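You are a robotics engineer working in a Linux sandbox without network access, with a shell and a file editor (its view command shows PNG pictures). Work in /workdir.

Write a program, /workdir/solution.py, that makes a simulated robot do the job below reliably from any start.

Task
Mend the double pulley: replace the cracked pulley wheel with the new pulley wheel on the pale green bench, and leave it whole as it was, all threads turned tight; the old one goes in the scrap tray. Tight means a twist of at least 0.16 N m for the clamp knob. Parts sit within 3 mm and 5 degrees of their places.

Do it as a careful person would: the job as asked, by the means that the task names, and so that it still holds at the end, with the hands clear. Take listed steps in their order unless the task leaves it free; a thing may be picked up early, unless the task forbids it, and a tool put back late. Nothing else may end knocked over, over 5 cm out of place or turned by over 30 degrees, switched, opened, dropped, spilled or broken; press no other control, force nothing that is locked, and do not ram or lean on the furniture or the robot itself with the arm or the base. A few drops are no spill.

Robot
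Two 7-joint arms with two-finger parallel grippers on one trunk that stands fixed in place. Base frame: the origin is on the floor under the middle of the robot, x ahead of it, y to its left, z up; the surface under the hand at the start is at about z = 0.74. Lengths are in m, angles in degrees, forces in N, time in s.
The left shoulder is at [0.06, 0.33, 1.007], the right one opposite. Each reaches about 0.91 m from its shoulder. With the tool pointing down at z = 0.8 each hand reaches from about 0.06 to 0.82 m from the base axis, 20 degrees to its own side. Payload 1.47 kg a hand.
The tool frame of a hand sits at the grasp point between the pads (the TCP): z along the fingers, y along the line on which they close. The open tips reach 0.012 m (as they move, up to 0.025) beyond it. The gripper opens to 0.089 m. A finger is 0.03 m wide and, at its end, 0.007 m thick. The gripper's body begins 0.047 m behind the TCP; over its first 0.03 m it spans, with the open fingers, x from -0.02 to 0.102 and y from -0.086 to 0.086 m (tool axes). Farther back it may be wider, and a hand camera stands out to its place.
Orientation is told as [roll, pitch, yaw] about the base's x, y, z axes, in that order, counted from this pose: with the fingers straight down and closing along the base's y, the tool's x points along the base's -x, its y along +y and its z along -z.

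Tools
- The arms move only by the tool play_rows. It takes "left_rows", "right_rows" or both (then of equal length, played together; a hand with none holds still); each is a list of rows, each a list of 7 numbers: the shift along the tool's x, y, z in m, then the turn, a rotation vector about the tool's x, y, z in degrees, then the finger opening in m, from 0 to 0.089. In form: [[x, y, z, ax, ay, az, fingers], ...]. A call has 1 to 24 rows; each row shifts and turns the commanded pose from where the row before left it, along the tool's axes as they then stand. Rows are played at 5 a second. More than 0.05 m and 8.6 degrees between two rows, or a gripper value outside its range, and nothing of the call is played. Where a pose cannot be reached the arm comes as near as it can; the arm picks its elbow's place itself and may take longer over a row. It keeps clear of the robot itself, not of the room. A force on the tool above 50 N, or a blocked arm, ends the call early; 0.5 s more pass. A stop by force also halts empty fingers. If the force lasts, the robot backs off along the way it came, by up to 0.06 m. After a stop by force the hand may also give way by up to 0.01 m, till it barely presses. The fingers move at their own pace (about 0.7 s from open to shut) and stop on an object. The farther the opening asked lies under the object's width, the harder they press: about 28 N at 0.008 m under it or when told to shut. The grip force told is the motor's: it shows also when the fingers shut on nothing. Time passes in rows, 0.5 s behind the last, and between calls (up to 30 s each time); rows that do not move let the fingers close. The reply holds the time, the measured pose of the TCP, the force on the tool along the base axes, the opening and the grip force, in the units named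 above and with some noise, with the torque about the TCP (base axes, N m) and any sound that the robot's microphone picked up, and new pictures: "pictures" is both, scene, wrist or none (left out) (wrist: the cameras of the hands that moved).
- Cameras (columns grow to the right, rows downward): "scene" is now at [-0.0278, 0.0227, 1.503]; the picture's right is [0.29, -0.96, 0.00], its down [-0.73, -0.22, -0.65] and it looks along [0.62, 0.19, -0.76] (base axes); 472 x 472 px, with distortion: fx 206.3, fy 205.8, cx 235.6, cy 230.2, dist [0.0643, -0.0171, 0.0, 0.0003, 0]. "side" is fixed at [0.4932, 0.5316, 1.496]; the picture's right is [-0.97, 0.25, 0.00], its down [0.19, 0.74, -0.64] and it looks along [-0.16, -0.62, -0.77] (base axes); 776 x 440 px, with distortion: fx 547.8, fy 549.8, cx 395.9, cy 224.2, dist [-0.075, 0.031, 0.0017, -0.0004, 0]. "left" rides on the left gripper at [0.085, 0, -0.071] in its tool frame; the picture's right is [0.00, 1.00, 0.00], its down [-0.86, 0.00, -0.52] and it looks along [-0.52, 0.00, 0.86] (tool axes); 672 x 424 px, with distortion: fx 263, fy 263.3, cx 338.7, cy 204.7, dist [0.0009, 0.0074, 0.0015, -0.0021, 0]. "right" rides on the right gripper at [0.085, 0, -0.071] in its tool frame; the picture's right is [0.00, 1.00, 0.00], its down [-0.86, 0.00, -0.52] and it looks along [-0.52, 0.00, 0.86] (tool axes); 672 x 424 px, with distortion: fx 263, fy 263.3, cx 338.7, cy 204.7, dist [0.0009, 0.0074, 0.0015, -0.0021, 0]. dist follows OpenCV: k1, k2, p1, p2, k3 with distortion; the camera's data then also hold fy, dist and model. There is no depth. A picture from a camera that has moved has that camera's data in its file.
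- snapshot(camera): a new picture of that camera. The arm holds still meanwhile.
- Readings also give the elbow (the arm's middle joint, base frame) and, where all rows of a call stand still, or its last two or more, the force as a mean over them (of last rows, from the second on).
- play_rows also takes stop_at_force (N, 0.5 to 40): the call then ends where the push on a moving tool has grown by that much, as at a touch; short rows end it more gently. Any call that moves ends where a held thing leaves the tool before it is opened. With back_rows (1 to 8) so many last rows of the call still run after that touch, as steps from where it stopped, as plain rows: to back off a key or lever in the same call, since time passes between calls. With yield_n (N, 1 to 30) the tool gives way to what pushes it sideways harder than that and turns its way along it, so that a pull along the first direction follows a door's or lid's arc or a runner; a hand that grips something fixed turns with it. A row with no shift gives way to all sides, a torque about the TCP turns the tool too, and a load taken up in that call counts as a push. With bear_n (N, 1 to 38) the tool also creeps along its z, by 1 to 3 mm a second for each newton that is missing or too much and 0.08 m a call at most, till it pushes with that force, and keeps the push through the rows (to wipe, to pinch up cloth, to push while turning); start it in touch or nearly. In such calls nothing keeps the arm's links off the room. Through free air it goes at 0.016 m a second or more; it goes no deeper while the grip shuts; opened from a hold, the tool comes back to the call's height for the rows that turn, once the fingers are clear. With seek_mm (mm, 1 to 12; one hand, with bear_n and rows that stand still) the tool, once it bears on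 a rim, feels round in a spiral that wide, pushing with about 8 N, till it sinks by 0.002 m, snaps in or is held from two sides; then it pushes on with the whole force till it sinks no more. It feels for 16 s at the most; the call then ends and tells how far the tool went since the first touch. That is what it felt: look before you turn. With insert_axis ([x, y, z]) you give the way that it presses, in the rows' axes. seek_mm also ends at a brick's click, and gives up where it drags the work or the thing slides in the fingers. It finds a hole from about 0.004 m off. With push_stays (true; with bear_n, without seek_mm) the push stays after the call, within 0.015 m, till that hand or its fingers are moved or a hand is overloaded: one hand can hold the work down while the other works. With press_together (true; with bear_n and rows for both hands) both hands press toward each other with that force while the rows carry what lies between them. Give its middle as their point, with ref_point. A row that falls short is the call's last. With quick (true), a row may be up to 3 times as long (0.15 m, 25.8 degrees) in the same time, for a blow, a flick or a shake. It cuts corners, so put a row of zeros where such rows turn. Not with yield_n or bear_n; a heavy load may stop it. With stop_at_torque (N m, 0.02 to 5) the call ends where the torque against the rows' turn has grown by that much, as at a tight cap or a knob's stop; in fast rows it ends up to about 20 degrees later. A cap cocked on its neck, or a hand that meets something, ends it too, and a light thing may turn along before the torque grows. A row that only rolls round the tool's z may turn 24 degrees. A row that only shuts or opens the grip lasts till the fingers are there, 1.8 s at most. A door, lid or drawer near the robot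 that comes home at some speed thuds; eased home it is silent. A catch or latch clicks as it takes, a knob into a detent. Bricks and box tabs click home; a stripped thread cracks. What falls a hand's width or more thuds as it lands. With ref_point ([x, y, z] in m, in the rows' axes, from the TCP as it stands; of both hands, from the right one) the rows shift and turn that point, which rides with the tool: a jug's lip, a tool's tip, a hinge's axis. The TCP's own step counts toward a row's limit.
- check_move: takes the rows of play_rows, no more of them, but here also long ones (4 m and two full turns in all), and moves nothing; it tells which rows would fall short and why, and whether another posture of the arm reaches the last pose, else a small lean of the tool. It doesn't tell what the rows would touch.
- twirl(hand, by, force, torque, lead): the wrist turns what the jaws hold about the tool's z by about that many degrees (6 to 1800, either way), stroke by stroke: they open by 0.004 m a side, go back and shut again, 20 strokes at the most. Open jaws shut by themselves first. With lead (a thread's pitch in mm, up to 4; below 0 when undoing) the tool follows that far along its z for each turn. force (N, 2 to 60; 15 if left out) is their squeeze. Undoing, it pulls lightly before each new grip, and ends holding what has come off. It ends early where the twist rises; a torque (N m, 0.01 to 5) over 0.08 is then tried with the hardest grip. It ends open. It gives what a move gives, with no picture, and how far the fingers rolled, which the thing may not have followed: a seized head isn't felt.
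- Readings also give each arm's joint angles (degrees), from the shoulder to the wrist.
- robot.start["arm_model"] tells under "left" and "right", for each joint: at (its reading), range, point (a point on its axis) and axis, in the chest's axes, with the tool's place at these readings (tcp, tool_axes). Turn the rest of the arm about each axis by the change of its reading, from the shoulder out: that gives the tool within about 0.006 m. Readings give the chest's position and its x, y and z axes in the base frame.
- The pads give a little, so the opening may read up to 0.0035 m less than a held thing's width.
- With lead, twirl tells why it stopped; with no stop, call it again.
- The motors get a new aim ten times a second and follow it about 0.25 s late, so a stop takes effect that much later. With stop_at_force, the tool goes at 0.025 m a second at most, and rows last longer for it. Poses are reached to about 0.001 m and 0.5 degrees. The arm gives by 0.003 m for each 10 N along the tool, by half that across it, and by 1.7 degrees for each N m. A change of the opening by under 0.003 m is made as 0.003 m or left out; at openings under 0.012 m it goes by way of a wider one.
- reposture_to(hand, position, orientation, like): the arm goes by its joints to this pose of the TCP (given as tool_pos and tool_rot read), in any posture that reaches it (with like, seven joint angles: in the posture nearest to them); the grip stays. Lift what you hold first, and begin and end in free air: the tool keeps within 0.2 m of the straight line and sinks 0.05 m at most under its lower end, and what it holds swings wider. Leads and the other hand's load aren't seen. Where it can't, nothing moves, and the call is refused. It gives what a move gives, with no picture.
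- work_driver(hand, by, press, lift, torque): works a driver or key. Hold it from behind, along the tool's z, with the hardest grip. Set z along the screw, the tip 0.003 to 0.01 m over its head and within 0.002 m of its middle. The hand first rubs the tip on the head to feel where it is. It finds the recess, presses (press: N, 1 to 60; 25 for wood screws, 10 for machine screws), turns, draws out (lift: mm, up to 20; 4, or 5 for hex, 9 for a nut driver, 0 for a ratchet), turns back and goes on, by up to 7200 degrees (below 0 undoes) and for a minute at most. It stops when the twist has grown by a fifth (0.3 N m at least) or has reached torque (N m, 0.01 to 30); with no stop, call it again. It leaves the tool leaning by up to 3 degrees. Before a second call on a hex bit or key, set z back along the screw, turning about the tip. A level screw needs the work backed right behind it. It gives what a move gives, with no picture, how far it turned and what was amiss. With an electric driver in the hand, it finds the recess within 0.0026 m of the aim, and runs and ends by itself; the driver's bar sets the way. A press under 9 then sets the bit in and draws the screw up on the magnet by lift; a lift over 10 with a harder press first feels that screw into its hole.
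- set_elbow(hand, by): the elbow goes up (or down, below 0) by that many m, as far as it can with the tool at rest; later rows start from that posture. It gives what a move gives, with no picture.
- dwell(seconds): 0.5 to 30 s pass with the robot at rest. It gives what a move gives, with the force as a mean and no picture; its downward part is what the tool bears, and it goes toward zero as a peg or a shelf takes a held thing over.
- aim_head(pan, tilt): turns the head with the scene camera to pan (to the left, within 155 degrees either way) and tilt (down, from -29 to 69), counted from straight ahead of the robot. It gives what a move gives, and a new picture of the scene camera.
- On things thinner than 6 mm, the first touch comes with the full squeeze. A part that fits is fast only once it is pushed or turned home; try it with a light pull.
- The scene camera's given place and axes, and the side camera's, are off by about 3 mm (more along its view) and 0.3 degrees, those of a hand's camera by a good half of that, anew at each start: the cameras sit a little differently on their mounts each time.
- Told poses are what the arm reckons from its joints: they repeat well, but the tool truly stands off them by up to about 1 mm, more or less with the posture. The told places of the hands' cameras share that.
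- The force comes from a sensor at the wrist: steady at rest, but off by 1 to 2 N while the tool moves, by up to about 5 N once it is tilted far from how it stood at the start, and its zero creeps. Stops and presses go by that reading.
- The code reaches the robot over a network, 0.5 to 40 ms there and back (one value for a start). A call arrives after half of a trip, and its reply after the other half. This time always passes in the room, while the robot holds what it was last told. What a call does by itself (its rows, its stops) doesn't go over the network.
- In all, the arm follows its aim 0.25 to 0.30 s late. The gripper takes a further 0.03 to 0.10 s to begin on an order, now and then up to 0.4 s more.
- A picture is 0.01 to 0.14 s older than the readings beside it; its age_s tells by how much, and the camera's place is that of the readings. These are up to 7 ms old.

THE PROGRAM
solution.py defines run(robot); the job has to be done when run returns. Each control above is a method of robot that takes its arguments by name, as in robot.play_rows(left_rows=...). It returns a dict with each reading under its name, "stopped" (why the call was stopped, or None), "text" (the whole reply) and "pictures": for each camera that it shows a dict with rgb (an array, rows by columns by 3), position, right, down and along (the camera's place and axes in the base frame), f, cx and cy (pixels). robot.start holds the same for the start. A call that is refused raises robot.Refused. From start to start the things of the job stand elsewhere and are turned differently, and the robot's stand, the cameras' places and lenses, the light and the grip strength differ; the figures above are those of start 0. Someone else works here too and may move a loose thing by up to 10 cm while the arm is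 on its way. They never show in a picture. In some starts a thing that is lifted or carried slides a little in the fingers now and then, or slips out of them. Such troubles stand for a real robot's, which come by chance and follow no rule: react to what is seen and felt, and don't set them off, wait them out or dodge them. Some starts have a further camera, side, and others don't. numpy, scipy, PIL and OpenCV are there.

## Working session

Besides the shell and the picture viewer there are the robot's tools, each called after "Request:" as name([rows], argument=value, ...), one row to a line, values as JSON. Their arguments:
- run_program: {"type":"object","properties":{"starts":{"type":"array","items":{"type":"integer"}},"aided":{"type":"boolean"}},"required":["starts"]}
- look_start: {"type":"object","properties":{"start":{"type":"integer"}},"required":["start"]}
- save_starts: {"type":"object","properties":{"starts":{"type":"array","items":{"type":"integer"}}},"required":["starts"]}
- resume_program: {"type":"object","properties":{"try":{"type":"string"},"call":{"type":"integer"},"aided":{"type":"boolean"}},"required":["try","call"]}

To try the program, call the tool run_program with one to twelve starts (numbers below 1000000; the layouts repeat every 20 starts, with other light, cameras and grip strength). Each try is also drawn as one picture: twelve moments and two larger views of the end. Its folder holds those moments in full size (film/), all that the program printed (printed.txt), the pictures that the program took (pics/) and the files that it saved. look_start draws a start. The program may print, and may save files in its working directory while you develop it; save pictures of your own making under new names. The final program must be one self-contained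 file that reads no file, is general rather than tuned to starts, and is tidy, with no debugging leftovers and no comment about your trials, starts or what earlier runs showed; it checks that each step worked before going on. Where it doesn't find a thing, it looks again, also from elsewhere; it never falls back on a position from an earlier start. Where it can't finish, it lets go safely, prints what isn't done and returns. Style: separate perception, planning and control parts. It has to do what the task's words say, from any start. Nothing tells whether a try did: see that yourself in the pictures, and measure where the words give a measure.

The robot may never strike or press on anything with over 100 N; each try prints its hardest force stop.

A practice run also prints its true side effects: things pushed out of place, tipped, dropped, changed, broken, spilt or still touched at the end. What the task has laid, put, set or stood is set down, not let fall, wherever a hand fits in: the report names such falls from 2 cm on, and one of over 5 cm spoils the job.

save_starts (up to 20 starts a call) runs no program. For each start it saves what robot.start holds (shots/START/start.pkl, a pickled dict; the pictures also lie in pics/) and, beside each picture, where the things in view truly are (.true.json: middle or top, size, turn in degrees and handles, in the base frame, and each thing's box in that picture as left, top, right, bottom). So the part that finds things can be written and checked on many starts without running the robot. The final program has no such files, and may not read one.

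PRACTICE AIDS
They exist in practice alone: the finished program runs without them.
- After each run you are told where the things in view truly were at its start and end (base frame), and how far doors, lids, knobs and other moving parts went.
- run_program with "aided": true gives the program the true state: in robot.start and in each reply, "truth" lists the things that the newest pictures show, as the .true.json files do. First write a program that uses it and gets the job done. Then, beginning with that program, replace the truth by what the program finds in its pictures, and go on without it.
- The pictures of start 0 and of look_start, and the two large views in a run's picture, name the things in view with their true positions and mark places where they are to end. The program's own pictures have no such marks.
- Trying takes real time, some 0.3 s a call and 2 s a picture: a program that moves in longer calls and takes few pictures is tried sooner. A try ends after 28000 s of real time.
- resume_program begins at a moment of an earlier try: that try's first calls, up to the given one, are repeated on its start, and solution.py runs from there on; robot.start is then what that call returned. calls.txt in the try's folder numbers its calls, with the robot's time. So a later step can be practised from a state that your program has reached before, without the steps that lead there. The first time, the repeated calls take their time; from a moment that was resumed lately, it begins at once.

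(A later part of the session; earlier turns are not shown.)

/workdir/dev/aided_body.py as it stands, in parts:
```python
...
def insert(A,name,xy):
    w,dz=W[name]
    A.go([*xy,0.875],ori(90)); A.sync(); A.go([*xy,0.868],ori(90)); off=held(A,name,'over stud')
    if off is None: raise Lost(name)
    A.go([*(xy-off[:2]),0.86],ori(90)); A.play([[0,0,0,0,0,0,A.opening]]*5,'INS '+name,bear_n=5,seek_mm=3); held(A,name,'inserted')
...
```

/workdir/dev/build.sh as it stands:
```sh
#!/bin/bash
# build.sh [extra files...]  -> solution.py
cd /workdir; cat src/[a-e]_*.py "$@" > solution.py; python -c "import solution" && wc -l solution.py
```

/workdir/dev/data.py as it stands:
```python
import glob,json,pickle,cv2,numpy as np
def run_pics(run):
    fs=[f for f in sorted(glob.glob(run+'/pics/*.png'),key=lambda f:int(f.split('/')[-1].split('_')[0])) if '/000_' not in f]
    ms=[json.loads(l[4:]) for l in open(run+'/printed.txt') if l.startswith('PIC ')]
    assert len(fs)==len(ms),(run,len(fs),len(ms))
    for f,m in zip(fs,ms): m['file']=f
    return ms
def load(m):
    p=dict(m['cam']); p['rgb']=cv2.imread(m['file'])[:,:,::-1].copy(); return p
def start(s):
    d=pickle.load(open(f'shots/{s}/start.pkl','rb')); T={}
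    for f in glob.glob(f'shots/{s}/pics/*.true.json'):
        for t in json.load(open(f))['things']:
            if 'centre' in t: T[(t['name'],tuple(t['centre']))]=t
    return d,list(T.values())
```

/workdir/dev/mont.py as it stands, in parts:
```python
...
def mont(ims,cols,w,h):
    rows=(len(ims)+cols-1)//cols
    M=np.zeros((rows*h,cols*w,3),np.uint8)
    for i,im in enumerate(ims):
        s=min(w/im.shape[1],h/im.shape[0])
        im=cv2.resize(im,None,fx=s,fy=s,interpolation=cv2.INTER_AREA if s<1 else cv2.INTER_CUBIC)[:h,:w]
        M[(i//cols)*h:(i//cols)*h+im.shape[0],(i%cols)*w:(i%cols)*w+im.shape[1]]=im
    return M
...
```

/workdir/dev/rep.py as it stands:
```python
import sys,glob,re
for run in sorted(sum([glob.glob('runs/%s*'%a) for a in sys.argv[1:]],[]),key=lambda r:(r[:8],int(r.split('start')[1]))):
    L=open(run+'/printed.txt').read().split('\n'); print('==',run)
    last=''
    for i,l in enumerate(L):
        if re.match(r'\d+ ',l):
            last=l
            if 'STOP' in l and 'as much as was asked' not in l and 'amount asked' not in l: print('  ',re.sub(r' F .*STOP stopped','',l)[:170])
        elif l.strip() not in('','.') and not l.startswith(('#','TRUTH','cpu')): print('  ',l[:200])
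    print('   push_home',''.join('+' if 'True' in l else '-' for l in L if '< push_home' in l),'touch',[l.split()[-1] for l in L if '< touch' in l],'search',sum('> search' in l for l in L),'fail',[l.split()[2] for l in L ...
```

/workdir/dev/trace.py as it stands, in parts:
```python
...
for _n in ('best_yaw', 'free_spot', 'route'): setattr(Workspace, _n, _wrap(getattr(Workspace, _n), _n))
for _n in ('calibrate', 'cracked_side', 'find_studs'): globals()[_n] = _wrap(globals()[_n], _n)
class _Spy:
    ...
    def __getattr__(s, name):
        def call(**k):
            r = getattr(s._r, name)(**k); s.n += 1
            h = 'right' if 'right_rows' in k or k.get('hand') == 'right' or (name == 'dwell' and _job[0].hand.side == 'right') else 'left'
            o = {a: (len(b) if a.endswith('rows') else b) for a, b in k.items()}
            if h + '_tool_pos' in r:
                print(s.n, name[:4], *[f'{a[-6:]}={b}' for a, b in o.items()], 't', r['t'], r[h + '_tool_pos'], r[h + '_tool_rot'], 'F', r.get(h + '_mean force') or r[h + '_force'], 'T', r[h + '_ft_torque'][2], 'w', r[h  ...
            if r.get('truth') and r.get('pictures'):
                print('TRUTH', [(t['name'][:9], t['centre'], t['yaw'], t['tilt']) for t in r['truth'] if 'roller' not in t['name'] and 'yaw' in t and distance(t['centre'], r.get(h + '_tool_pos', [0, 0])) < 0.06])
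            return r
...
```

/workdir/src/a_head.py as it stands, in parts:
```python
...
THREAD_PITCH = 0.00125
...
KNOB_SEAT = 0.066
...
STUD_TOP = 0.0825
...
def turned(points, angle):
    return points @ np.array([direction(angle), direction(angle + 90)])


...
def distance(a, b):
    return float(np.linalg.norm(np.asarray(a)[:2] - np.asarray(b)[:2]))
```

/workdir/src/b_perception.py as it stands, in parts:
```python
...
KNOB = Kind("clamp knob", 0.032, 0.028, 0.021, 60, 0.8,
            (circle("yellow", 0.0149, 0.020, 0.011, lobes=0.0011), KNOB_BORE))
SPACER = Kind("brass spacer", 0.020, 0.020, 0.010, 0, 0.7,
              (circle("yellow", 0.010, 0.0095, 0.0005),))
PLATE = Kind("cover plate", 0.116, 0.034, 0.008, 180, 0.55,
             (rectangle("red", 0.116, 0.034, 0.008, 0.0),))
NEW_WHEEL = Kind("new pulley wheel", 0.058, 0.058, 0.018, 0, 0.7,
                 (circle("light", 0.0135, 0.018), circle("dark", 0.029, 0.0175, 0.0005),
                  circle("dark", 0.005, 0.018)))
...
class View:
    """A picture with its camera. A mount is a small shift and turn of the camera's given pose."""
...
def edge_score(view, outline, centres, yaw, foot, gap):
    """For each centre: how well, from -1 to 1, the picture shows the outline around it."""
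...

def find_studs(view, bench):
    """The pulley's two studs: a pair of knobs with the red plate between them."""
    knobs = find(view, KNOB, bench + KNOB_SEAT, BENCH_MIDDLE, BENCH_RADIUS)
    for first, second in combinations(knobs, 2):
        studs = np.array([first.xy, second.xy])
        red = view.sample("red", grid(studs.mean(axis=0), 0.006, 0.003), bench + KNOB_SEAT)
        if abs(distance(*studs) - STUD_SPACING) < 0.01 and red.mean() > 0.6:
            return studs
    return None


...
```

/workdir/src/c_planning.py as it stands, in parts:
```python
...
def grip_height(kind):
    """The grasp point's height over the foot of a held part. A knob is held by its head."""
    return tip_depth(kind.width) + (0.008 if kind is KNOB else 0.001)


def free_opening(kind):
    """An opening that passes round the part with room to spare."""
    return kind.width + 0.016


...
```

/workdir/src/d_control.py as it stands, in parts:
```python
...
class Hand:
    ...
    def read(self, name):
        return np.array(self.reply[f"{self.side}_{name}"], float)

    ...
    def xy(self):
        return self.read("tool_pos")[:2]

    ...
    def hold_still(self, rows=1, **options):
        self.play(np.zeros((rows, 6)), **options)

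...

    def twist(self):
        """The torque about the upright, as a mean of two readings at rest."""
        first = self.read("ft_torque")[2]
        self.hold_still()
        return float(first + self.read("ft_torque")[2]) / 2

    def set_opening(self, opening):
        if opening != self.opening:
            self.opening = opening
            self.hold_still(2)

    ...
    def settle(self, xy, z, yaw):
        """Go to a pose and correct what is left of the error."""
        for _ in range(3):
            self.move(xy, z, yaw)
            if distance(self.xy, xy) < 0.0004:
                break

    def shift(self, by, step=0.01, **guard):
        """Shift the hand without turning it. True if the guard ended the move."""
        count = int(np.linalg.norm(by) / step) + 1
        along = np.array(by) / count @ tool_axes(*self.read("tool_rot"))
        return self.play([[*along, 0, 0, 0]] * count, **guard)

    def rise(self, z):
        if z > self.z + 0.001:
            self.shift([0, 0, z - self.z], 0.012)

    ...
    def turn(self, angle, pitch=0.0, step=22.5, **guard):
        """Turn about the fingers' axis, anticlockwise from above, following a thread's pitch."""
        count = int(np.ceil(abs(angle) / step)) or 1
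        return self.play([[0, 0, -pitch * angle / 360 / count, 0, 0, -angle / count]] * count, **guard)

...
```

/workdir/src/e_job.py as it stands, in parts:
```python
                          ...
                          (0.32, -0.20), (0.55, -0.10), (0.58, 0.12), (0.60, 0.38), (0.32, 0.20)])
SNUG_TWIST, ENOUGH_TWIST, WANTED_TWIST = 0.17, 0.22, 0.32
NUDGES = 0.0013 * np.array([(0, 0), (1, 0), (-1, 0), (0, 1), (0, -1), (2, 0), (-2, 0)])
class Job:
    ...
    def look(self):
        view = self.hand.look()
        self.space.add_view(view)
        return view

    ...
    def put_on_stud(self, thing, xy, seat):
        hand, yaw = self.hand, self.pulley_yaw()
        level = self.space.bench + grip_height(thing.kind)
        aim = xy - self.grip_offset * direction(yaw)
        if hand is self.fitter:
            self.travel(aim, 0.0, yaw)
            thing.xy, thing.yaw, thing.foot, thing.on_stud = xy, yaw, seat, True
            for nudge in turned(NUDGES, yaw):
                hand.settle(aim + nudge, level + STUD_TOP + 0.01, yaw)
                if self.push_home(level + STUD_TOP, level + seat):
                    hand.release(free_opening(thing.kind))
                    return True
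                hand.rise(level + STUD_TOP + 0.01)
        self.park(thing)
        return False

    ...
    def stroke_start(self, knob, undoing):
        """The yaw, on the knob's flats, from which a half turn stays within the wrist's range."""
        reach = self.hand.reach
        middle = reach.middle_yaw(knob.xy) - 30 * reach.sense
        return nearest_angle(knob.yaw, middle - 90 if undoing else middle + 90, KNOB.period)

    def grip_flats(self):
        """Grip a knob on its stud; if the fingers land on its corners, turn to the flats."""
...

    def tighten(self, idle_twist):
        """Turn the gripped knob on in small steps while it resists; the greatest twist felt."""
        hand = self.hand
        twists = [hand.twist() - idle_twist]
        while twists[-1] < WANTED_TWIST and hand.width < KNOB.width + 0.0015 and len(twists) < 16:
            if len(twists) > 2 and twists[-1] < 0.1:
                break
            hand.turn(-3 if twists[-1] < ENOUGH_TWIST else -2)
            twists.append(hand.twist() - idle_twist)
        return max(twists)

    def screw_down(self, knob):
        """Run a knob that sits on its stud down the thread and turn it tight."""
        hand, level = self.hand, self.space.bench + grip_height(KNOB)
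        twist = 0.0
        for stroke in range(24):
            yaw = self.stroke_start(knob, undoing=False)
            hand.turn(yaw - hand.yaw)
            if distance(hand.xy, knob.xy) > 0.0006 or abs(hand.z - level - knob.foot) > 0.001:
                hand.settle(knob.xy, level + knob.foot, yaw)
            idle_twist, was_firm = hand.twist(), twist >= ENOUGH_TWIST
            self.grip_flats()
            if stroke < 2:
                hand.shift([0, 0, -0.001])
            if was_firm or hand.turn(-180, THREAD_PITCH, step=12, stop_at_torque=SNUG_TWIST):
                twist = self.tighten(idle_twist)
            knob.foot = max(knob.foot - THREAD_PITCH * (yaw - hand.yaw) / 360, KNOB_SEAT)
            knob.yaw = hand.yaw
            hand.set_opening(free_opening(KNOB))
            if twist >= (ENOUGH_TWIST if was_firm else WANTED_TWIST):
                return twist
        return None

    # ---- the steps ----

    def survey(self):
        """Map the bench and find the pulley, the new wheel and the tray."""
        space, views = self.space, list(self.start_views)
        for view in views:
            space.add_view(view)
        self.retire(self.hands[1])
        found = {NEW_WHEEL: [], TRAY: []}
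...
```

```bash
cd /workdir && cat > dev/ed.py <<'E'
class F:
    def __init__(s,k):
        import glob; s.p=glob.glob('/workdir/src/%s_*.py'%k)[0]; s.s=open(s.p).read()
    def rep(s,a,b):
        assert s.s.count(a)==1,(a,s.s.count(a)); s.s=s.s.replace(a,b); open(s.p,'w').write(s.s)
    def span(s,a,z,b):
        assert s.s.count(a)==1,(a,s.s.count(a)); i=s.s.index(a); j=s.s.index(z,i+1); s.s=s.s[:i]+b+s.s[j:]; open(s.p,'w').write(s.s)
E
python - <<'E'
import sys; sys.path.insert(0,'dev')
from ed import F
f=F('b')
f.rep('''def find_studs(''','''def sag(view, kind, xy, yaw, foot):
    """How far a held part hangs below the height at which it was gripped; 0 if that is unclear."""
    drops = np.arange(0, kind.height, 0.0005)
    scores = [np.mean([edge_score(view, o, xy[None], yaw, foot - drop, 0.0012) for o in kind.outlines])
              for drop in drops]
    return float(drops[np.argmax(scores)]) if max(scores) > 0.5 and kind is not PLATE else 0.0


def find_studs(''')
f=F('c'); f.rep('(0.008 if kind is KNOB else 0.001)','(0.004 if kind is KNOB else 0.001)')
f.rep('held part. A knob is held by its head.','held part. The tips clear the plate under a knob.')
f=F('d')
f.span('    def twist(self):','    def set_opening','''    def twist(self):
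        """The torque about the upright, as a mean of three readings at rest."""
        readings = [self.read("ft_torque")[2]]
        for _ in range(2):
            self.hold_still()
            readings.append(self.read("ft_torque")[2])
        return float(np.mean(readings))

''')
f=F('e')
f.rep('SNUG_TWIST, ENOUGH_TWIST, WANTED_TWIST = 0.17, 0.22, 0.32','SNUG_TWIST, TIGHT_TWIST = 0.13, 0.22')
f.span('    def tighten(','    # ---- the steps','''    def tighten(self, idle_twist):
        """Turn the gripped knob on in small steps while it resists; the twist that it then bears."""
        hand = self.hand
        for step in range(20):
            twist = hand.twist() - idle_twist
            if twist >= TIGHT_TWIST or (step >= 2 and twist < 0.08) or hand.width > KNOB.width + 0.0015:
                break
            hand.turn(-2)
        return twist

    def screw_down(self, knob):
        """Run a knob that sits on its stud down the thread; its twist once it is tight."""
        hand, level = self.hand, self.space.bench + grip_height(KNOB)
        idle_twists = []
        for stroke in range(24):
            yaw = self.stroke_start(knob, undoing=False)
            hand.turn(yaw - hand.yaw)
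            if distance(hand.xy, knob.xy) > 0.0008 or abs(hand.z - level - knob.foot) > 0.001:
                hand.settle(knob.xy, level + knob.foot, yaw)
            idle_twists.append(hand.read("ft_torque")[2])
            self.grip_flats()
            if stroke < 2:
                hand.shift([0, 0, -0.001])
            snug = hand.turn(-180, THREAD_PITCH, step=10, stop_at_torque=SNUG_TWIST)
            twist = self.tighten(np.mean(idle_twists[-8:])) if snug else 0.0
            knob.foot = max(knob.foot - THREAD_PITCH * (yaw - hand.yaw) / 360, KNOB_SEAT)
            knob.yaw = hand.yaw
            hand.set_opening(free_opening(KNOB))
            if twist >= TIGHT_TWIST:
                return twist
        return None

''')
f.rep('''            for nudge in turned(NUDGES, yaw):
''','''            level += sag(self.look(), thing.kind, hand.xy + xy - aim, yaw, hand.z - grip_height(thing.kind))
            for nudge in turned(NUDGES, yaw):
''')
f.rep('hand.settle(aim + nudge, level + STUD_TOP + 0.01, yaw)','hand.settle(aim + nudge, level + STUD_TOP + 0.012, yaw)')
f.rep('''                hand.rise(level + STUD_TOP + 0.01)''','''                hand.rise(level + STUD_TOP + 0.012)''')
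E
sed -i "s/('calibrate', 'cracked_side', 'find_studs')/('calibrate', 'cracked_side', 'find_studs', 'sag')/" dev/trace.py
sed -i "s/'tight',\[/'sag',[round(float(l.split()[-1])*1e3,1) for l in L if '< sag' in l],'tight',[/" dev/rep.py
python - <<'E'
import sys; sys.path.insert(0,'/workdir/dev')
from data import *
exec(''.join(open(f).read() for f in sorted(glob.glob('src/[abc]_*.py'))))
K={'clamp knob':KNOB,'brass spacer':SPACER,'pulley wheel':NEW_WHEEL}
M=pickle.load(open('dev/mounts.pkl','rb'))
for run in M:
    o=[]
    for m in run_pics('runs/'+run):
        if m['tag'].endswith('over stud') and m['tag'][5:-10] in K:
            n=m['tag'][5:-10]; t=min([t for t in m['truth'] if t['name']==n],key=lambda t:np.linalg.norm(np.array(t['centre'])-m['pos']))
            o.append('%s %.1f'%(n[:5],1e3*sag(View(load(m),M[run]),K[n],np.array(m['pos'][:2]),m['rot'][2],t['foot_top_z'][0]+.004)-4))
    print(run,o)
E
dev/build.sh dev/trace.py
```

```text
008_start1 []
010_start2 ['pulle 0.0', 'brass 0.0', 'clamp 2.5', 'clamp -1.0']
010_start3 ['pulle 1.5', 'brass 1.0', 'clamp 4.5', 'clamp 1.0']
010_start4 ['pulle 0.0', 'brass 0.0', 'clamp 5.5', 'clamp 1.0']
010_start5 ['pulle 1.0', 'brass 0.0', 'clamp 1.5', 'clamp 0.0']
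010_start11 ['pulle 1.0', 'brass 1.0', 'clamp -2.0', 'clamp 1.0']
1120 solution.py
```

```bash
cd /workdir && for s in 3 4 11; do grep "^HELD clamp" runs/010_start$s/printed.txt | sed -n 9,12p; done; python - <<'E'
import sys; sys.path.insert(0,'/workdir/dev')
from data import *; from mont import mont
ims=[]
for run in ['010_start2','010_start3','010_start4','010_start11']:
    for m in run_pics('runs/'+run):
        if m['tag']=='held clamp knob over stud': ims.append(load(m)['rgb'][::-1,::-1,::-1][90:260,250:420])
cv2.imwrite('dev/a.png',mont(ims,8,230,230))
E
```

```text
HELD clamp knob gripped [ 2.2  0.5 19.3] tilt 0 w 0.0276 [0.411, 0.015, 0.751]
HELD clamp knob lifted [ 2.3 -0.6 19.9] tilt 0 w 0.0276 [0.413, 0.015, 0.853]
HELD clamp knob over stud [ 2.7 -0.6 19.9] tilt 1 w 0.0276 [0.52, 0.118, 0.848]
HELD clamp knob inserted [ 2.1 -0.2 19.4] tilt 1 w 0.0276 [0.52, 0.12, 0.825]
HELD clamp knob gripped [ 4.8  0.2 18.3] tilt 1 w 0.0276 [0.51, 0.314, 0.751]
HELD clamp knob lifted [ 4.5  0.4 18.7] tilt 1 w 0.0276 [0.511, 0.314, 0.853]
HELD clamp knob over stud [ 4.9 -0.5 19. ] tilt 0 w 0.0276 [0.52, 0.165, 0.849]
HELD clamp knob inserted [ 4.7  0.4 18.2] tilt 1 w 0.0276 [0.52, 0.17, 0.825]
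HELD clamp knob gripped [-2.2 -0.3 19.7] tilt 2 w 0.0281 [0.519, 0.159, 0.751]
HELD clamp knob lifted [-2.4  0.  19.8] tilt 2 w 0.0281 [0.518, 0.159, 0.854]
HELD clamp knob over stud [-2.  -0.2 19.5] tilt 3 w 0.0281 [0.521, 0.023, 0.849]
HELD clamp knob inserted [-2.  -0.1 20.6] tilt 0 w 0.0277 [0.52, 0.02, 0.824]
```

View /workdir/dev/a.png

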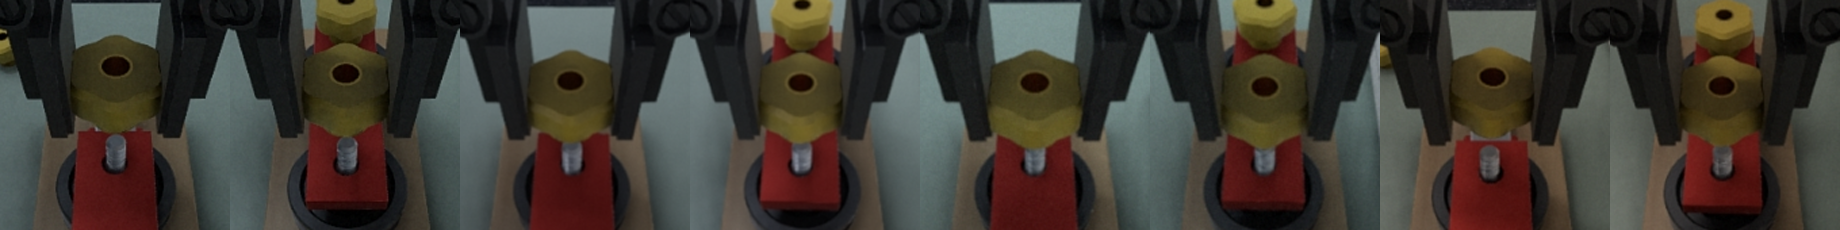

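Request:
run_program(starts=[21,23,24,25,26,29,30,31,37,38], aided=true)

```text
start 21: the program ran to its end; ended at 6 s after 3 calls; force stops 0; side effects: none; picture: runs/013_start21/film.png
truly, at the start (base frame, m): cover plate middle [0.57, 0.13, 0.802], turned -90.0 degrees; pulley wheel middle [0.57, 0.17, 0.779], turned -90.0 degrees; pulley wheel middle [0.495, 0.296, 0.749], turned -116.0 degrees; clamp knob middle [0.57, 0.17, 0.817], turned -90.0 degrees; clamp knob middle [0.57, 0.09, 0.817], turned -90.0 degrees; cracked pulley wheel middle [0.57, 0.09, 0.779], turned -90.0 degrees; scrap tray top [0.557, -0.079, 0.744], turned -106.0 degrees; ribbed roller middle [0.452, -0.225, 0.768], turned -90.0 degrees; ribbed roller middle [0.53, -0.225, 0.768], turned -90.0 degrees; scrap tray middle [0.557, -0.079, 0.755], turned -106.0 degrees; knobbly roller middle [0.452, -0.295, 0.768], turned -90.0 degrees; smooth roller middle [0.608, -0.225, 0.768], turned -90.0 degrees; knobbly roller middle [0.53, -0.295, 0.768], turned -90.0 degrees; ribbed roller middle [0.608, -0.295, 0.768], turned -90.0 degrees; ribbed roller middle [0.452, -0.365, 0.768], turned -90.0 degrees; knobbly roller middle [0.53, -0.365, 0.768], turned -90.0 degrees
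truly, at the end (base frame, m): cover plate middle [0.57, 0.13, 0.802], turned -90.0 degrees; pulley wheel middle [0.57, 0.17, 0.779], turned -90.0 degrees; pulley wheel middle [0.495, 0.296, 0.749], turned -116.0 degrees; clamp knob middle [0.57, 0.17, 0.817], turned -90.0 degrees; clamp knob middle [0.57, 0.09, 0.817], turned -90.0 degrees; cracked pulley wheel middle [0.57, 0.09, 0.779], turned -90.0 degrees; scrap tray top [0.557, -0.079, 0.744], turned -106.0 degrees; ribbed roller middle [0.452, -0.365, 0.768], turned -90.0 degrees; keeper rail middle [0.37, -0.53, 0.747], turned -92.0 degrees; knobbly roller middle [0.452, -0.295, 0.768], turned -90.0 degrees; keeper rail middle [0.422, -0.53, 0.747], turned -88.0 degrees; knobbly roller middle [0.53, -0.365, 0.768], turned -90.0 degrees; ribbed roller middle [0.452, -0.225, 0.768], turned -90.0 degrees; knobbly roller middle [0.53, -0.295, 0.768], turned -90.0 degrees; roller frame middle [0.565, -0.53, 0.766], turned -90.0 degrees; ribbed roller middle [0.53, -0.225, 0.768], turned -90.0 degrees
                                                                                                                                                                                                                                                                                                                                                                                                                                                                                                                                                                                                                                                                                                                                                                                                                                                                                                                                                                                                                                                                                                                                                                                                                                                                                                                                                                              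                                                                                                                                                                                                                                                                                                                                                                                                                                                                                                                                                                                                                                                                                                                                                                                                                                                                                                                                                                                                                                                                                                                                                                                                                    .

start 23: the program ran to its end; ended at 5 s after 3 calls; force stops 0; side effects: none; picture: runs/013_start23/film.png
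truly, at the start (base frame, m): cover plate middle [0.52, 0.08, 0.802], turned -90.0 degrees; pulley wheel middle [0.52, 0.12, 0.779], turned -90.0 degrees; pulley wheel middle [0.457, 0.269, 0.749], turned -55.0 degrees; clamp knob middle [0.52, 0.12, 0.817], turned -90.0 degrees; clamp knob middle [0.52, 0.04, 0.817], turned -90.0 degrees; cracked pulley wheel middle [0.52, 0.04, 0.779], turned -90.0 degrees; scrap tray top [0.486, -0.154, 0.744], turned -86.0 degrees; scrap tray middle [0.486, -0.154, 0.755], turned -86.0 degrees; ribbed roller middle [0.48, -0.275, 0.768], turned -90.0 degrees; ribbed roller middle [0.402, -0.275, 0.768], turned -90.0 degrees; smooth roller middle [0.558, -0.275, 0.768], turned -90.0 degrees; knobbly roller middle [0.48, -0.345, 0.768], turned -90.0 degrees; knobbly roller middle [0.402, -0.345, 0.768], turned -90.0 degrees; ribbed roller middle [0.558, -0.345, 0.768], turned -90.0 degrees; knobbly roller middle [0.48, -0.415, 0.768], turned -90.0 degrees; ribbed roller middle [0.402, -0.415, 0.768], turned -90.0 degrees
truly, at the end (base frame, m): cover plate middle [0.52, 0.08, 0.802], turned -90.0 degrees; pulley wheel middle [0.52, 0.12, 0.779], turned -90.0 degrees; pulley wheel middle [0.457, 0.269, 0.749], turned -55.0 degrees; clamp knob middle [0.52, 0.12, 0.817], turned -90.0 degrees; clamp knob middle [0.52, 0.04, 0.817], turned -90.0 degrees; cracked pulley wheel middle [0.52, 0.04, 0.779], turned -90.0 degrees; scrap tray top [0.486, -0.154, 0.744], turned -86.0 degrees; ribbed roller middle [0.402, -0.415, 0.768], turned -90.0 degrees; knobbly roller middle [0.402, -0.345, 0.768], turned -90.0 degrees; knobbly roller middle [0.48, -0.415, 0.768], turned -90.0 degrees; ribbed roller middle [0.402, -0.275, 0.768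], turned -90.0 degrees; knobbly roller middle [0.48, -0.345, 0.768], turned -90.0 degrees; keeper rail middle [0.32, -0.58, 0.747], turned -92.0 degrees; keeper rail middle [0.372, -0.58, 0.747], turned -88.0 degrees; ribbed roller middle [0.48, -0.275, 0.768], turned -90.0 degrees; knobbly roller middle [0.558, -0.415, 0.768], turned -90.0 degrees
                                                                                                                                                                                                                                                                                                                                                                                                                                                                                                                                                                                                                                                                                                                                                                                                                                                                                                                                                                                                                                                                                                                                                                                                                                                                                                                                                                                                                                                                                                                                                                                                                                                                                                                                                                                                                                                                                                                                                                                                                                                                                                                                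                                                                                                                                                                                                                                                                                                                                                                                                                                                                  .

start 24: the program ran to its end; ended at 15 s after 4 calls; force stops 0; side effects: none; picture: runs/013_start24/film.png
truly, at the start (base frame, m): cover plate middle [0.52, 0.13, 0.802], turned -90.0 degrees; pulley wheel middle [0.52, 0.17, 0.779], turned -90.0 degrees; pulley wheel middle [0.425, 0.282, 0.749], turned 126.0 degrees; clamp knob middle [0.52, 0.17, 0.817], turned -90.0 degrees; clamp knob middle [0.52, 0.09, 0.817], turned -90.0 degrees; cracked pulley wheel middle [0.52, 0.09, 0.779], turned -90.0 degrees; scrap tray top [0.456, -0.08, 0.744], turned -99.0 degrees; scrap tray middle [0.456, -0.08, 0.755], turned -99.0 degrees; ribbed roller middle [0.402, -0.225, 0.768], turned -90.0 degrees; ribbed roller middle [0.48, -0.225, 0.768], turned -90.0 degrees; knobbly roller middle [0.402, -0.295, 0.768], turned -90.0 degrees; smooth roller middle [0.558, -0.225, 0.768], turned -90.0 degrees; leaflet middle [0.688, 0.056, 0.873], turned -94.0 degrees; knobbly roller middle [0.48, -0.295, 0.768], turned -90.0 degrees
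truly, at the end (base frame, m): cover plate middle [0.52, 0.13, 0.802], turned -90.0 degrees; pulley wheel middle [0.52, 0.17, 0.779], turned -90.0 degrees; pulley wheel middle [0.425, 0.282, 0.749], turned 126.0 degrees; clamp knob middle [0.52, 0.17, 0.817], turned -90.0 degrees; clamp knob middle [0.52, 0.09, 0.817], turned -90.0 degrees; cracked pulley wheel middle [0.52, 0.09, 0.779], turned -90.0 degrees; scrap tray top [0.456, -0.08, 0.744], turned -99.0 degrees; ribbed roller middle [0.402, -0.365, 0.768], turned -90.0 degrees; knobbly roller middle [0.402, -0.295, 0.768], turned -90.0 degrees; knobbly roller middle [0.48, -0.365, 0.768], turned -90.0 degrees; keeper rail middle [0.32, -0.53, 0.747], turned -92.0 degrees; keeper rail middle [0.372, -0.53, 0.747], turned -88.0 degrees; knobbly roller middle [0.48, -0.295, 0.768], turned -90.0 degrees; ribbed roller middle [0.402, -0.225, 0.768], turned -90.0 degrees; roller frame middle [0.515, -0.53, 0.766], turned -90.0 degrees; knobbly roller middle [0.558, -0.365, 0.768], turned -90.0 degrees
                                                                                                                                                                                                                                                                                                                                                                                                                                                                                                                                                                                                                                                                                                                                                                                                                                                                                                                                                                                                                                                                                                                                                                                                                                                                                                                                                                               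                                                                                                                                                                                                                                                                                                                                                                                                                                                                                                                                                                                                                                                                                                                                                                                                                                                                                                                                                                                                                                                                                                                                                                                                                   .

start 25: the program ran to its end; ended at 5 s after 3 calls; force stops 0; side effects: none; picture: runs/013_start25/film.png
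truly, at the start (base frame, m): cover plate middle [0.47, 0.08, 0.802], turned -90.0 degrees; pulley wheel middle [0.47, 0.12, 0.779], turned -90.0 degrees; pulley wheel middle [0.366, -0.01, 0.749], turned 79.0 degrees; clamp knob middle [0.47, 0.12, 0.817], turned -90.0 degrees; clamp knob middle [0.47, 0.04, 0.817], turned -90.0 degrees; cracked pulley wheel middle [0.47, 0.04, 0.779], turned -90.0 degrees; scrap tray top [0.443, -0.13, 0.744], turned -77.0 degrees; leaflet middle [0.636, 0.023, 0.873], turned -92.0 degrees; ribbed roller middle [0.352, -0.275, 0.768], turned -90.0 degrees; scrap tray middle [0.443, -0.13, 0.755], turned -77.0 degrees; ribbed roller middle [0.43, -0.275, 0.768], turned -90.0 degrees; smooth roller middle [0.508, -0.275, 0.768], turned -90.0 degrees; knobbly roller middle [0.352, -0.345, 0.768], turned -90.0 degrees; knobbly roller middle [0.43, -0.345, 0.768], turned -90.0 degrees; ribbed roller middle [0.508, -0.345, 0.768], turned -90.0 degrees; light switch rocker middle [0.783, 0.1, 1.143], turned to 7.0 degrees (shut -7.0, open 7.0)
truly, at the end (base frame, m): cover plate middle [0.47, 0.08, 0.802], turned -90.0 degrees; pulley wheel middle [0.47, 0.12, 0.779], turned -90.0 degrees; pulley wheel middle [0.366, -0.01, 0.749], turned 79.0 degrees; clamp knob middle [0.47, 0.12, 0.817], turned -90.0 degrees; clamp knob middle [0.47, 0.04, 0.817], turned -90.0 degrees; cracked pulley wheel middle [0.47, 0.04, 0.779], turned -90.0 degrees; scrap tray top [0.443, -0.13, 0.744], turned -77.0 degrees; ribbed roller middle [0.352, -0.415, 0.768], turned -90.0 degrees; knobbly roller middle [0.352, -0.345, 0.768], turned -90.0 degrees; knobbly roller middle [0.43, -0.415, 0.768], turned -90.0 degrees; knobbly roller middle [0.43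, -0.345, 0.768], turned -90.0 degrees; ribbed roller middle [0.352, -0.275, 0.768], turned -90.0 degrees; ribbed roller middle [0.43, -0.275, 0.768], turned -90.0 degrees; knobbly roller middle [0.508, -0.415, 0.768], turned -90.0 degrees; ribbed roller middle [0.508, -0.345, 0.768], turned -90.0 degrees; keeper rail middle [0.322, -0.58, 0.747], turned -88.0 degrees
truly, parts that move: light switch rocker turns from -7 (shut) to 7 (open) degrees: 7 at the start, 7 to 7 on the way, 7 at the end
                                                                                                                                                                                                                                                                                                                                                                                                                                                                                                                                                                                                                                                                                                                                                                                                                                                                                                                                                                                                                                                                                                                                                                                                                                                                                                                                                                                                                                                                                                                                                                                                                                                                                                                                                                                                                                                                                                                                                                       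                                                                                                                                                                                                                                                                                                                                                                                                                                                                                                                                                                                                                           .

start 26: the program ran to its end; ended at 6 s after 3 calls; force stops 0; side effects: none; picture: runs/013_start26/film.png
truly, at the start (base frame, m): cover plate middle [0.47, 0.13, 0.802], turned -90.0 degrees; pulley wheel middle [0.47, 0.17, 0.779], turned -90.0 degrees; pulley wheel middle [0.413, 0.309, 0.749], turned -126.0 degrees; clamp knob middle [0.47, 0.17, 0.817], turned -90.0 degrees; clamp knob middle [0.47, 0.09, 0.817], turned -90.0 degrees; cracked pulley wheel middle [0.47, 0.09, 0.779], turned -90.0 degrees; scrap tray top [0.388, -0.079, 0.744], turned -72.0 degrees; leaflet middle [0.668, 0.041, 0.873], turned -92.0 degrees; scrap tray middle [0.388, -0.079, 0.755], turned -72.0 degrees; light switch rocker middle [0.784, 0.15, 1.143], turned to 7.0 degrees (shut -7.0, open 7.0); ribbed roller middle [0.43, -0.225, 0.768], turned -90.0 degrees; smooth roller middle [0.508, -0.225, 0.768], turned -90.0 degrees; ribbed roller middle [0.352, -0.225, 0.768], turned -90.0 degrees; knobbly roller middle [0.43, -0.295, 0.768], turned -90.0 degrees; ribbed roller middle [0.508, -0.295, 0.768], turned -90.0 degrees; knobbly roller middle [0.352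, -0.295, 0.768], turned -90.0 degrees
truly, at the end (base frame, m): cover plate middle [0.47, 0.13, 0.802], turned -90.0 degrees; pulley wheel middle [0.47, 0.17, 0.779], turned -90.0 degrees; pulley wheel middle [0.413, 0.309, 0.749], turned -126.0 degrees; clamp knob middle [0.47, 0.17, 0.817], turned -90.0 degrees; clamp knob middle [0.47, 0.09, 0.817], turned -90.0 degrees; cracked pulley wheel middle [0.47, 0.09, 0.779], turned -90.0 degrees; scrap tray top [0.388, -0.079, 0.744], turned -72.0 degrees; ribbed roller middle [0.352, -0.365, 0.768], turned -90.0 degrees; knobbly roller middle [0.43, -0.365, 0.768], turned -90.0 degrees; knobbly roller middle [0.352, -0.295, 0.768], turned -90.0 degrees; knobbly roller middle [0.43, -0.295, 0.768], turned -90.0 degrees; keeper rail middle [0.322, -0.53, 0.747], turned -88.0 degrees; keeper rail middle [0.27, -0.53, 0.747], turned -92.0 degrees; knobbly roller middle [0.508, -0.365, 0.768], turned -90.0 degrees; roller frame middle [0.465, -0.53, 0.766], turned -90.0 degrees; ribbed roller middle [0.352, -0.225, 0.768], turned -90.0 degrees
truly, parts that move: light switch rocker turns from -7 (shut) to 7 (open) degrees: 7 at the start, 7 to 7 on the way, 7 at the end
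                                                                                                                                                                                                                                                                                                                                                                                                                                                                                                                                                                                                                                                                                                                                                                                                                                                                                                                                                                                                                                                                                                                                                                                                                                                                                                                                                                                                                                                                                                                                                                                                                                                                                                                                                                                                                                                                                                                                                                                                                                                                                                                                                                                                                                                                                                                                                                                                                                                                                                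                                                                                                  .

start 29: the program ran to its end; ended at 5 s after 3 calls; force stops 0; side effects: none; picture: runs/013_start29/film.png
truly, at the start (base frame, m): cover plate middle [0.57, 0.08, 0.802], turned -90.0 degrees; pulley wheel middle [0.57, 0.12, 0.779], turned -90.0 degrees; pulley wheel middle [0.587, 0.323, 0.749], turned 83.0 degrees; clamp knob middle [0.57, 0.12, 0.817], turned -90.0 degrees; clamp knob middle [0.57, 0.04, 0.817], turned -90.0 degrees; cracked pulley wheel middle [0.57, 0.04, 0.779], turned -90.0 degrees; scrap tray top [0.405, -0.031, 0.744], turned -102.0 degrees; ribbed roller middle [0.452, -0.275, 0.768], turned -90.0 degrees; scrap tray middle [0.405, -0.031, 0.755], turned -102.0 degrees; ribbed roller middle [0.53, -0.275, 0.768], turned -90.0 degrees; knobbly roller middle [0.452, -0.345, 0.768], turned -90.0 degrees; knobbly roller middle [0.53, -0.345, 0.768], turned -90.0 degrees; leaflet middle [0.734, 0.032, 0.873], turned -93.0 degrees; smooth roller middle [0.608, -0.275, 0.768], turned -90.0 degrees; ribbed roller middle [0.452, -0.415, 0.768], turned -90.0 degrees; ribbed roller middle [0.608, -0.345, 0.768], turned -90.0 degrees
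truly, at the end (base frame, m): cover plate middle [0.57, 0.08, 0.802], turned -90.0 degrees; pulley wheel middle [0.57, 0.12, 0.779], turned -90.0 degrees; pulley wheel middle [0.587, 0.323, 0.749], turned 83.0 degrees; clamp knob middle [0.57, 0.12, 0.817], turned -90.0 degrees; clamp knob middle [0.57, 0.04, 0.817], turned -90.0 degrees; cracked pulley wheel middle [0.57, 0.04, 0.779], turned -90.0 degrees; scrap tray top [0.405, -0.031, 0.744], turned -102.0 degrees; ribbed roller middle [0.452, -0.415, 0.768], turned -90.0 degrees; knobbly roller middle [0.452, -0.345, 0.768], turned -90.0 degrees; ribbed roller middle [0.452, -0.275, 0.768], turned -90.0 degrees; knobbly roller middle [0.53, -0.415, 0.768], turned -90.0 degrees; keeper rail middle [0.37, -0.58, 0.747], turned -92.0 degrees; knobbly roller middle [0.53, -0.345, 0.768], turned -90.0 degrees; keeper rail middle [0.422, -0.58, 0.747], turned -88.0 degrees; ribbed roller middle [0.53, -0.275, 0.768], turned -90.0 degrees; knobbly roller middle [0.608, -0.415, 0.768], turned -90.0 degrees
                                                                                                                                                                                                                                                                                                                                                                                                                                                                                                                                                                                                                                                                                                                                                                                                                                                                                                                                                                                                                                                                                                                                                                                                                                                                                                                                                                             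                                                                                                                                                                                                                                                                                                                                                                                                                                                                                                                                                                                                                                                                                                                                                                                                                                                                                                                                                                                                                                                                                                                                                                                                                     .

start 30: the program ran to its end; ended at 14 s after 4 calls; force stops 0; side effects: none; picture: runs/013_start30/film.png
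truly, at the start (base frame, m): cover plate middle [0.52, 0.13, 0.802], turned -90.0 degrees; pulley wheel middle [0.52, 0.17, 0.779], turned -90.0 degrees; pulley wheel middle [0.545, 0.306, 0.749], turned -99.0 degrees; clamp knob middle [0.52, 0.17, 0.817], turned -90.0 degrees; clamp knob middle [0.52, 0.09, 0.817], turned -90.0 degrees; cracked pulley wheel middle [0.52, 0.09, 0.779], turned -90.0 degrees; scrap tray top [0.455, -0.047, 0.744], turned -120.0 degrees; leaflet middle [0.732, 0.133, 0.873], turned -91.0 degrees; ribbed roller middle [0.402, -0.225, 0.768], turned -90.0 degrees; light switch rocker middle [0.834, 0.15, 1.143], turned to 7.0 degrees (shut -7.0, open 7.0); scrap tray middle [0.455, -0.047, 0.755], turned -120.0 degrees; ribbed roller middle [0.48, -0.225, 0.768], turned -90.0 degrees; knobbly roller middle [0.402, -0.295, 0.768], turned -90.0 degrees; smooth roller middle [0.558, -0.225, 0.768], turned -90.0 degrees; knobbly roller middle [0.48, -0.295, 0.768], turned -90.0 degrees; ribbed roller middle [0.558, -0.295, 0.768], turned -90.0 degrees
truly, at the end (base frame, m): cover plate middle [0.52, 0.13, 0.802], turned -90.0 degrees; pulley wheel middle [0.52, 0.17, 0.779], turned -90.0 degrees; pulley wheel middle [0.545, 0.306, 0.749], turned -99.0 degrees; clamp knob middle [0.52, 0.17, 0.817], turned -90.0 degrees; clamp knob middle [0.52, 0.09, 0.817], turned -90.0 degrees; cracked pulley wheel middle [0.52, 0.09, 0.779], turned -90.0 degrees; scrap tray top [0.455, -0.047, 0.744], turned -120.0 degrees; ribbed roller middle [0.402, -0.365, 0.768], turned -90.0 degrees; knobbly roller middle [0.402, -0.295, 0.768], turned -90.0 degrees; knobbly roller middle [0.48, -0.365, 0.768], turned -90.0 degrees; keeper rail middle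 [0.32, -0.53, 0.747], turned -92.0 degrees; keeper rail middle [0.372, -0.53, 0.747], turned -88.0 degrees; knobbly roller middle [0.48, -0.295, 0.768], turned -90.0 degrees; ribbed roller middle [0.402, -0.225, 0.768], turned -90.0 degrees; roller frame middle [0.515, -0.53, 0.766], turned -90.0 degrees; knobbly roller middle [0.558, -0.365, 0.768], turned -90.0 degrees
truly, parts that move: light switch rocker turns from -7 (shut) to 7 (open) degrees: 7 at the start, 7 to 7 on the way, 7 at the end
                                                                                                                                                                                                                                                                                                                                                                                                                                                                                                                                                                                                                                                                                                                                                                                                                                                                                                                                                                                                                                                                                                                                                                                                                                                                                                                                                                                                                                                                                                                                                                                                                                                                                                                                                                                                                                                                                                                                                                   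                                                                                                                                                                                                                                                                                                                                                                                                                                                                                                                                                                                                                               .

start 31: the program ran to its end; ended at 5 s after 3 calls; force stops 0; side effects: none; picture: runs/013_start31/film.png
truly, at the start (base frame, m): cover plate middle [0.52, -0.02, 0.802], turned -90.0 degrees; pulley wheel middle [0.52, 0.02, 0.779], turned -90.0 degrees; pulley wheel middle [0.359, -0.071, 0.749], turned -177.0 degrees; clamp knob middle [0.52, 0.02, 0.817], turned -90.0 degrees; clamp knob middle [0.52, -0.06, 0.817], turned -90.0 degrees; cracked pulley wheel middle [0.52, -0.06, 0.779], turned -90.0 degrees; scrap tray top [0.426, -0.248, 0.744], turned -87.0 degrees; ribbed roller middle [0.402, -0.375, 0.768], turned -90.0 degrees; ribbed roller middle [0.48, -0.375, 0.768], turned -90.0 degrees; scrap tray middle [0.426, -0.248, 0.755], turned -87.0 degrees; smooth roller middle [0.558, -0.375, 0.768], turned -90.0 degrees; knobbly roller middle [0.402, -0.445, 0.768], turned -90.0 degrees; knobbly roller middle [0.48, -0.445, 0.768], turned -90.0 degrees; ribbed roller middle [0.558, -0.445, 0.768], turned -90.0 degrees; ribbed roller middle [0.402, -0.515, 0.768], turned -90.0 degrees; knobbly roller middle [0.48, -0.515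, 0.768], turned -90.0 degrees
truly, at the end (base frame, m): cover plate middle [0.52, -0.02, 0.802], turned -90.0 degrees; pulley wheel middle [0.52, 0.02, 0.779], turned -90.0 degrees; pulley wheel middle [0.359, -0.071, 0.749], turned -177.0 degrees; clamp knob middle [0.52, 0.02, 0.817], turned -90.0 degrees; clamp knob middle [0.52, -0.06, 0.817], turned -90.0 degrees; cracked pulley wheel middle [0.52, -0.06, 0.779], turned -90.0 degrees; scrap tray top [0.426, -0.248, 0.744], turned -87.0 degrees; knobbly roller middle [0.402, -0.445, 0.768], turned -90.0 degrees; ribbed roller middle [0.402, -0.375, 0.768], turned -90.0 degrees; ribbed roller middle [0.402, -0.515, 0.768], turned -90.0 degrees; knobbly roller middle [0.48, -0.445, 0.768], turned -90.0 degrees; ribbed roller middle [0.48, -0.375, 0.768], turned -90.0 degrees; knobbly roller middle [0.48, -0.515, 0.768], turned -90.0 degrees; scrap tray middle [0.426, -0.248, 0.755], turned -87.0 degrees; ribbed roller middle [0.558, -0.445, 0.768], turned -90.0 degrees; smooth roller middle [0.558, -0.375, 0.768], turned -90.0 degrees
                                                                                                                                                                                                                                                                                                                                                                                                                                                                                                                                                                                                                                                                                                                                                                                                                                                                                                                                                                                                                                                                                                                                                                                                                                                                                                                                      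                                                                                                                                                                                                                                                                                                                                                                                                                                                                                                                                                                                                                                                                                                                                                                                                                                                                                                                                                                                                                                                                                                                                                                                                                                                            .

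start 37: the program ran to its end; ended at 5 s after 3 calls; force stops 0; side effects: none; picture: runs/013_start37/film.png
truly, at the start (base frame, m): cover plate middle [0.47, 0.08, 0.802], turned -90.0 degrees; pulley wheel middle [0.47, 0.12, 0.779], turned -90.0 degrees; pulley wheel middle [0.481, 0.262, 0.749], turned 55.0 degrees; clamp knob middle [0.47, 0.12, 0.817], turned -90.0 degrees; clamp knob middle [0.47, 0.04, 0.817], turned -90.0 degrees; cracked pulley wheel middle [0.47, 0.04, 0.779], turned -90.0 degrees; scrap tray top [0.346, 0.193, 0.744], turned 22.0 degrees; ribbed roller middle [0.352, -0.275, 0.768], turned -90.0 degrees; ribbed roller middle [0.43, -0.275, 0.768], turned -90.0 degrees; scrap tray middle [0.346, 0.193, 0.755], turned 22.0 degrees; smooth roller middle [0.508, -0.275, 0.768], turned -90.0 degrees; leaflet middle [0.673, -0.011, 0.873], turned -84.0 degrees; knobbly roller middle [0.352, -0.345, 0.768], turned -90.0 degrees; knobbly roller middle [0.43, -0.345, 0.768], turned -90.0 degrees; ribbed roller middle [0.508, -0.345, 0.768], turned -90.0 degrees; light switch rocker middle [0.783, 0.1, 1.143], turned to 7.0 degrees (shut -7.0, open 7.0)
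truly, at the end (base frame, m): cover plate middle [0.47, 0.08, 0.802], turned -90.0 degrees; pulley wheel middle [0.47, 0.12, 0.779], turned -90.0 degrees; pulley wheel middle [0.481, 0.262, 0.749], turned 55.0 degrees; clamp knob middle [0.47, 0.12, 0.817], turned -90.0 degrees; clamp knob middle [0.47, 0.04, 0.817], turned -90.0 degrees; cracked pulley wheel middle [0.47, 0.04, 0.779], turned -90.0 degrees; scrap tray top [0.346, 0.193, 0.744], turned 22.0 degrees; ribbed roller middle [0.352, -0.415, 0.768], turned -90.0 degrees; knobbly roller middle [0.352, -0.345, 0.768], turned -90.0 degrees; scrap tray middle [0.346, 0.193, 0.755], turned 22.0 degrees; knobbly roller middle [0.43, -0.415, 0.768], turned -90.0 degrees; knobbly roller middle [0.43, -0.345, 0.768], turned -90.0 degrees; ribbed roller middle [0.352, -0.275, 0.768], turned -90.0 degrees; ribbed roller middle [0.43, -0.275, 0.768], turned -90.0 degrees; knobbly roller middle [0.508, -0.415, 0.768], turned -90.0 degrees; ribbed roller middle [0.508, -0.345, 0.768], turned -90.0 degrees
truly, parts that move: light switch rocker turns from -7 (shut) to 7 (open) degrees: 7 at the start, 7 to 7 on the way, 7 at the end
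                                                                                                                                                                                                                                                                                                                                                                                                                                                                                                                                                                                                                                                                                                                                                                                                                                                                                                                                                                                                                                                                                                                                                                                                                                                                                                                                                                                                                                                                                                                                                                                                                                                                                                                                                                                                                                                                                                                                                                                                                                                                                                                                                                                                                                                                                                                                                                                                                                                                                                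                                                                                                  .

start 38: the program ran to its end; ended at 5 s after 3 calls; force stops 0; side effects: none; picture: runs/013_start38/film.png
truly, at the start (base frame, m): cover plate middle [0.47, 0.08, 0.802], turned -90.0 degrees; pulley wheel middle [0.47, 0.12, 0.779], turned -90.0 degrees; pulley wheel middle [0.475, 0.262, 0.749], turned 130.0 degrees; clamp knob middle [0.47, 0.12, 0.817], turned -90.0 degrees; clamp knob middle [0.47, 0.04, 0.817], turned -90.0 degrees; cracked pulley wheel middle [0.47, 0.04, 0.779], turned -90.0 degrees; scrap tray top [0.349, -0.113, 0.744], turned -81.0 degrees; scrap tray middle [0.349, -0.113, 0.755], turned -81.0 degrees; ribbed roller middle [0.43, -0.275, 0.768], turned -90.0 degrees; smooth roller middle [0.508, -0.275, 0.768], turned -90.0 degrees; ribbed roller middle [0.352, -0.275, 0.768], turned -90.0 degrees; knobbly roller middle [0.43, -0.345, 0.768], turned -90.0 degrees; leaflet middle [0.684, 0.063, 0.873], turned -90.0 degrees; ribbed roller middle [0.508, -0.345, 0.768], turned -90.0 degrees; knobbly roller middle [0.352, -0.345, 0.768], turned -90.0 degrees; light switch rocker middle [0.784, 0.1, 1.143], turned to 7.0 degrees (shut -7.0, open 7.0)
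truly, at the end (base frame, m): cover plate middle [0.47, 0.08, 0.802], turned -90.0 degrees; pulley wheel middle [0.47, 0.12, 0.779], turned -90.0 degrees; pulley wheel middle [0.475, 0.262, 0.749], turned 130.0 degrees; clamp knob middle [0.47, 0.12, 0.817], turned -90.0 degrees; clamp knob middle [0.47, 0.04, 0.817], turned -90.0 degrees; cracked pulley wheel middle [0.47, 0.04, 0.779], turned -90.0 degrees; scrap tray top [0.349, -0.113, 0.744], turned -81.0 degrees; ribbed roller middle [0.352, -0.415, 0.768], turned -90.0 degrees; knobbly roller middle [0.352, -0.345, 0.768], turned -90.0 degrees; knobbly roller middle [0.43, -0.415, 0.768], turned -90.0 degrees; knobbly roller middle [0.43, -0.345, 0.768], turned -90.0 degrees; ribbed roller middle [0.352, -0.275, 0.768], turned -90.0 degrees; ribbed roller middle [0.43, -0.275, 0.768], turned -90.0 degrees; knobbly roller middle [0.508, -0.415, 0.768], turned -90.0 degrees; ribbed roller middle [0.508, -0.345, 0.768], turned -90.0 degrees; keeper rail middle [0.322, -0.58, 0.747], turned -88.0 degrees
truly, parts that move: light switch rocker turns from -7 (shut) to 7 (open) degrees: 7 at the start, 7 to 7 on the way, 7 at the end
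                                                                                                                                                                                                                                                                                                                                                                                                                                                                                                                                                                                                                                                                                                                                                                                                                                                                                                                                                                                                                                                                                                                                                                                                                                                                                                                                                                                                                                                                                                                                                                                                                                                                                                                                                                                                                                                                                                                                                                                                                                                                                                                                                                                                                                                                                                                                                                                                                                                                                                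                                                                                                  .
```

```bash
cd /workdir && grep -v "^ *\.$" runs/013_start21/printed.txt | tail -n 6 | cut -c1-200; python - <<'E'
p='/workdir/dev/trace.py'; s=open(p).read()
s=s.replace("and 'yaw' in t and distance","and all(q in t for q in ('yaw', 'tilt', 'centre')) and distance")
open(p,'w').write(s)
E
dev/build.sh dev/trace.py
```

```text
  File "solution.py", line 1108, in call
    print('TRUTH', [(t['name'][:9], t['centre'], t['yaw'], t['tilt']) for t in r['truth'] if 'roller' not in t['name'] and 'yaw' in t and distance(t['centre'], r.get(h + '_tool_pos', [0, 0])) < 0.06])
                                                                                                                                                   ~^^^^^^^^^^
KeyError: 'centre'

cpu 0.687377602
1120 solution.py
```

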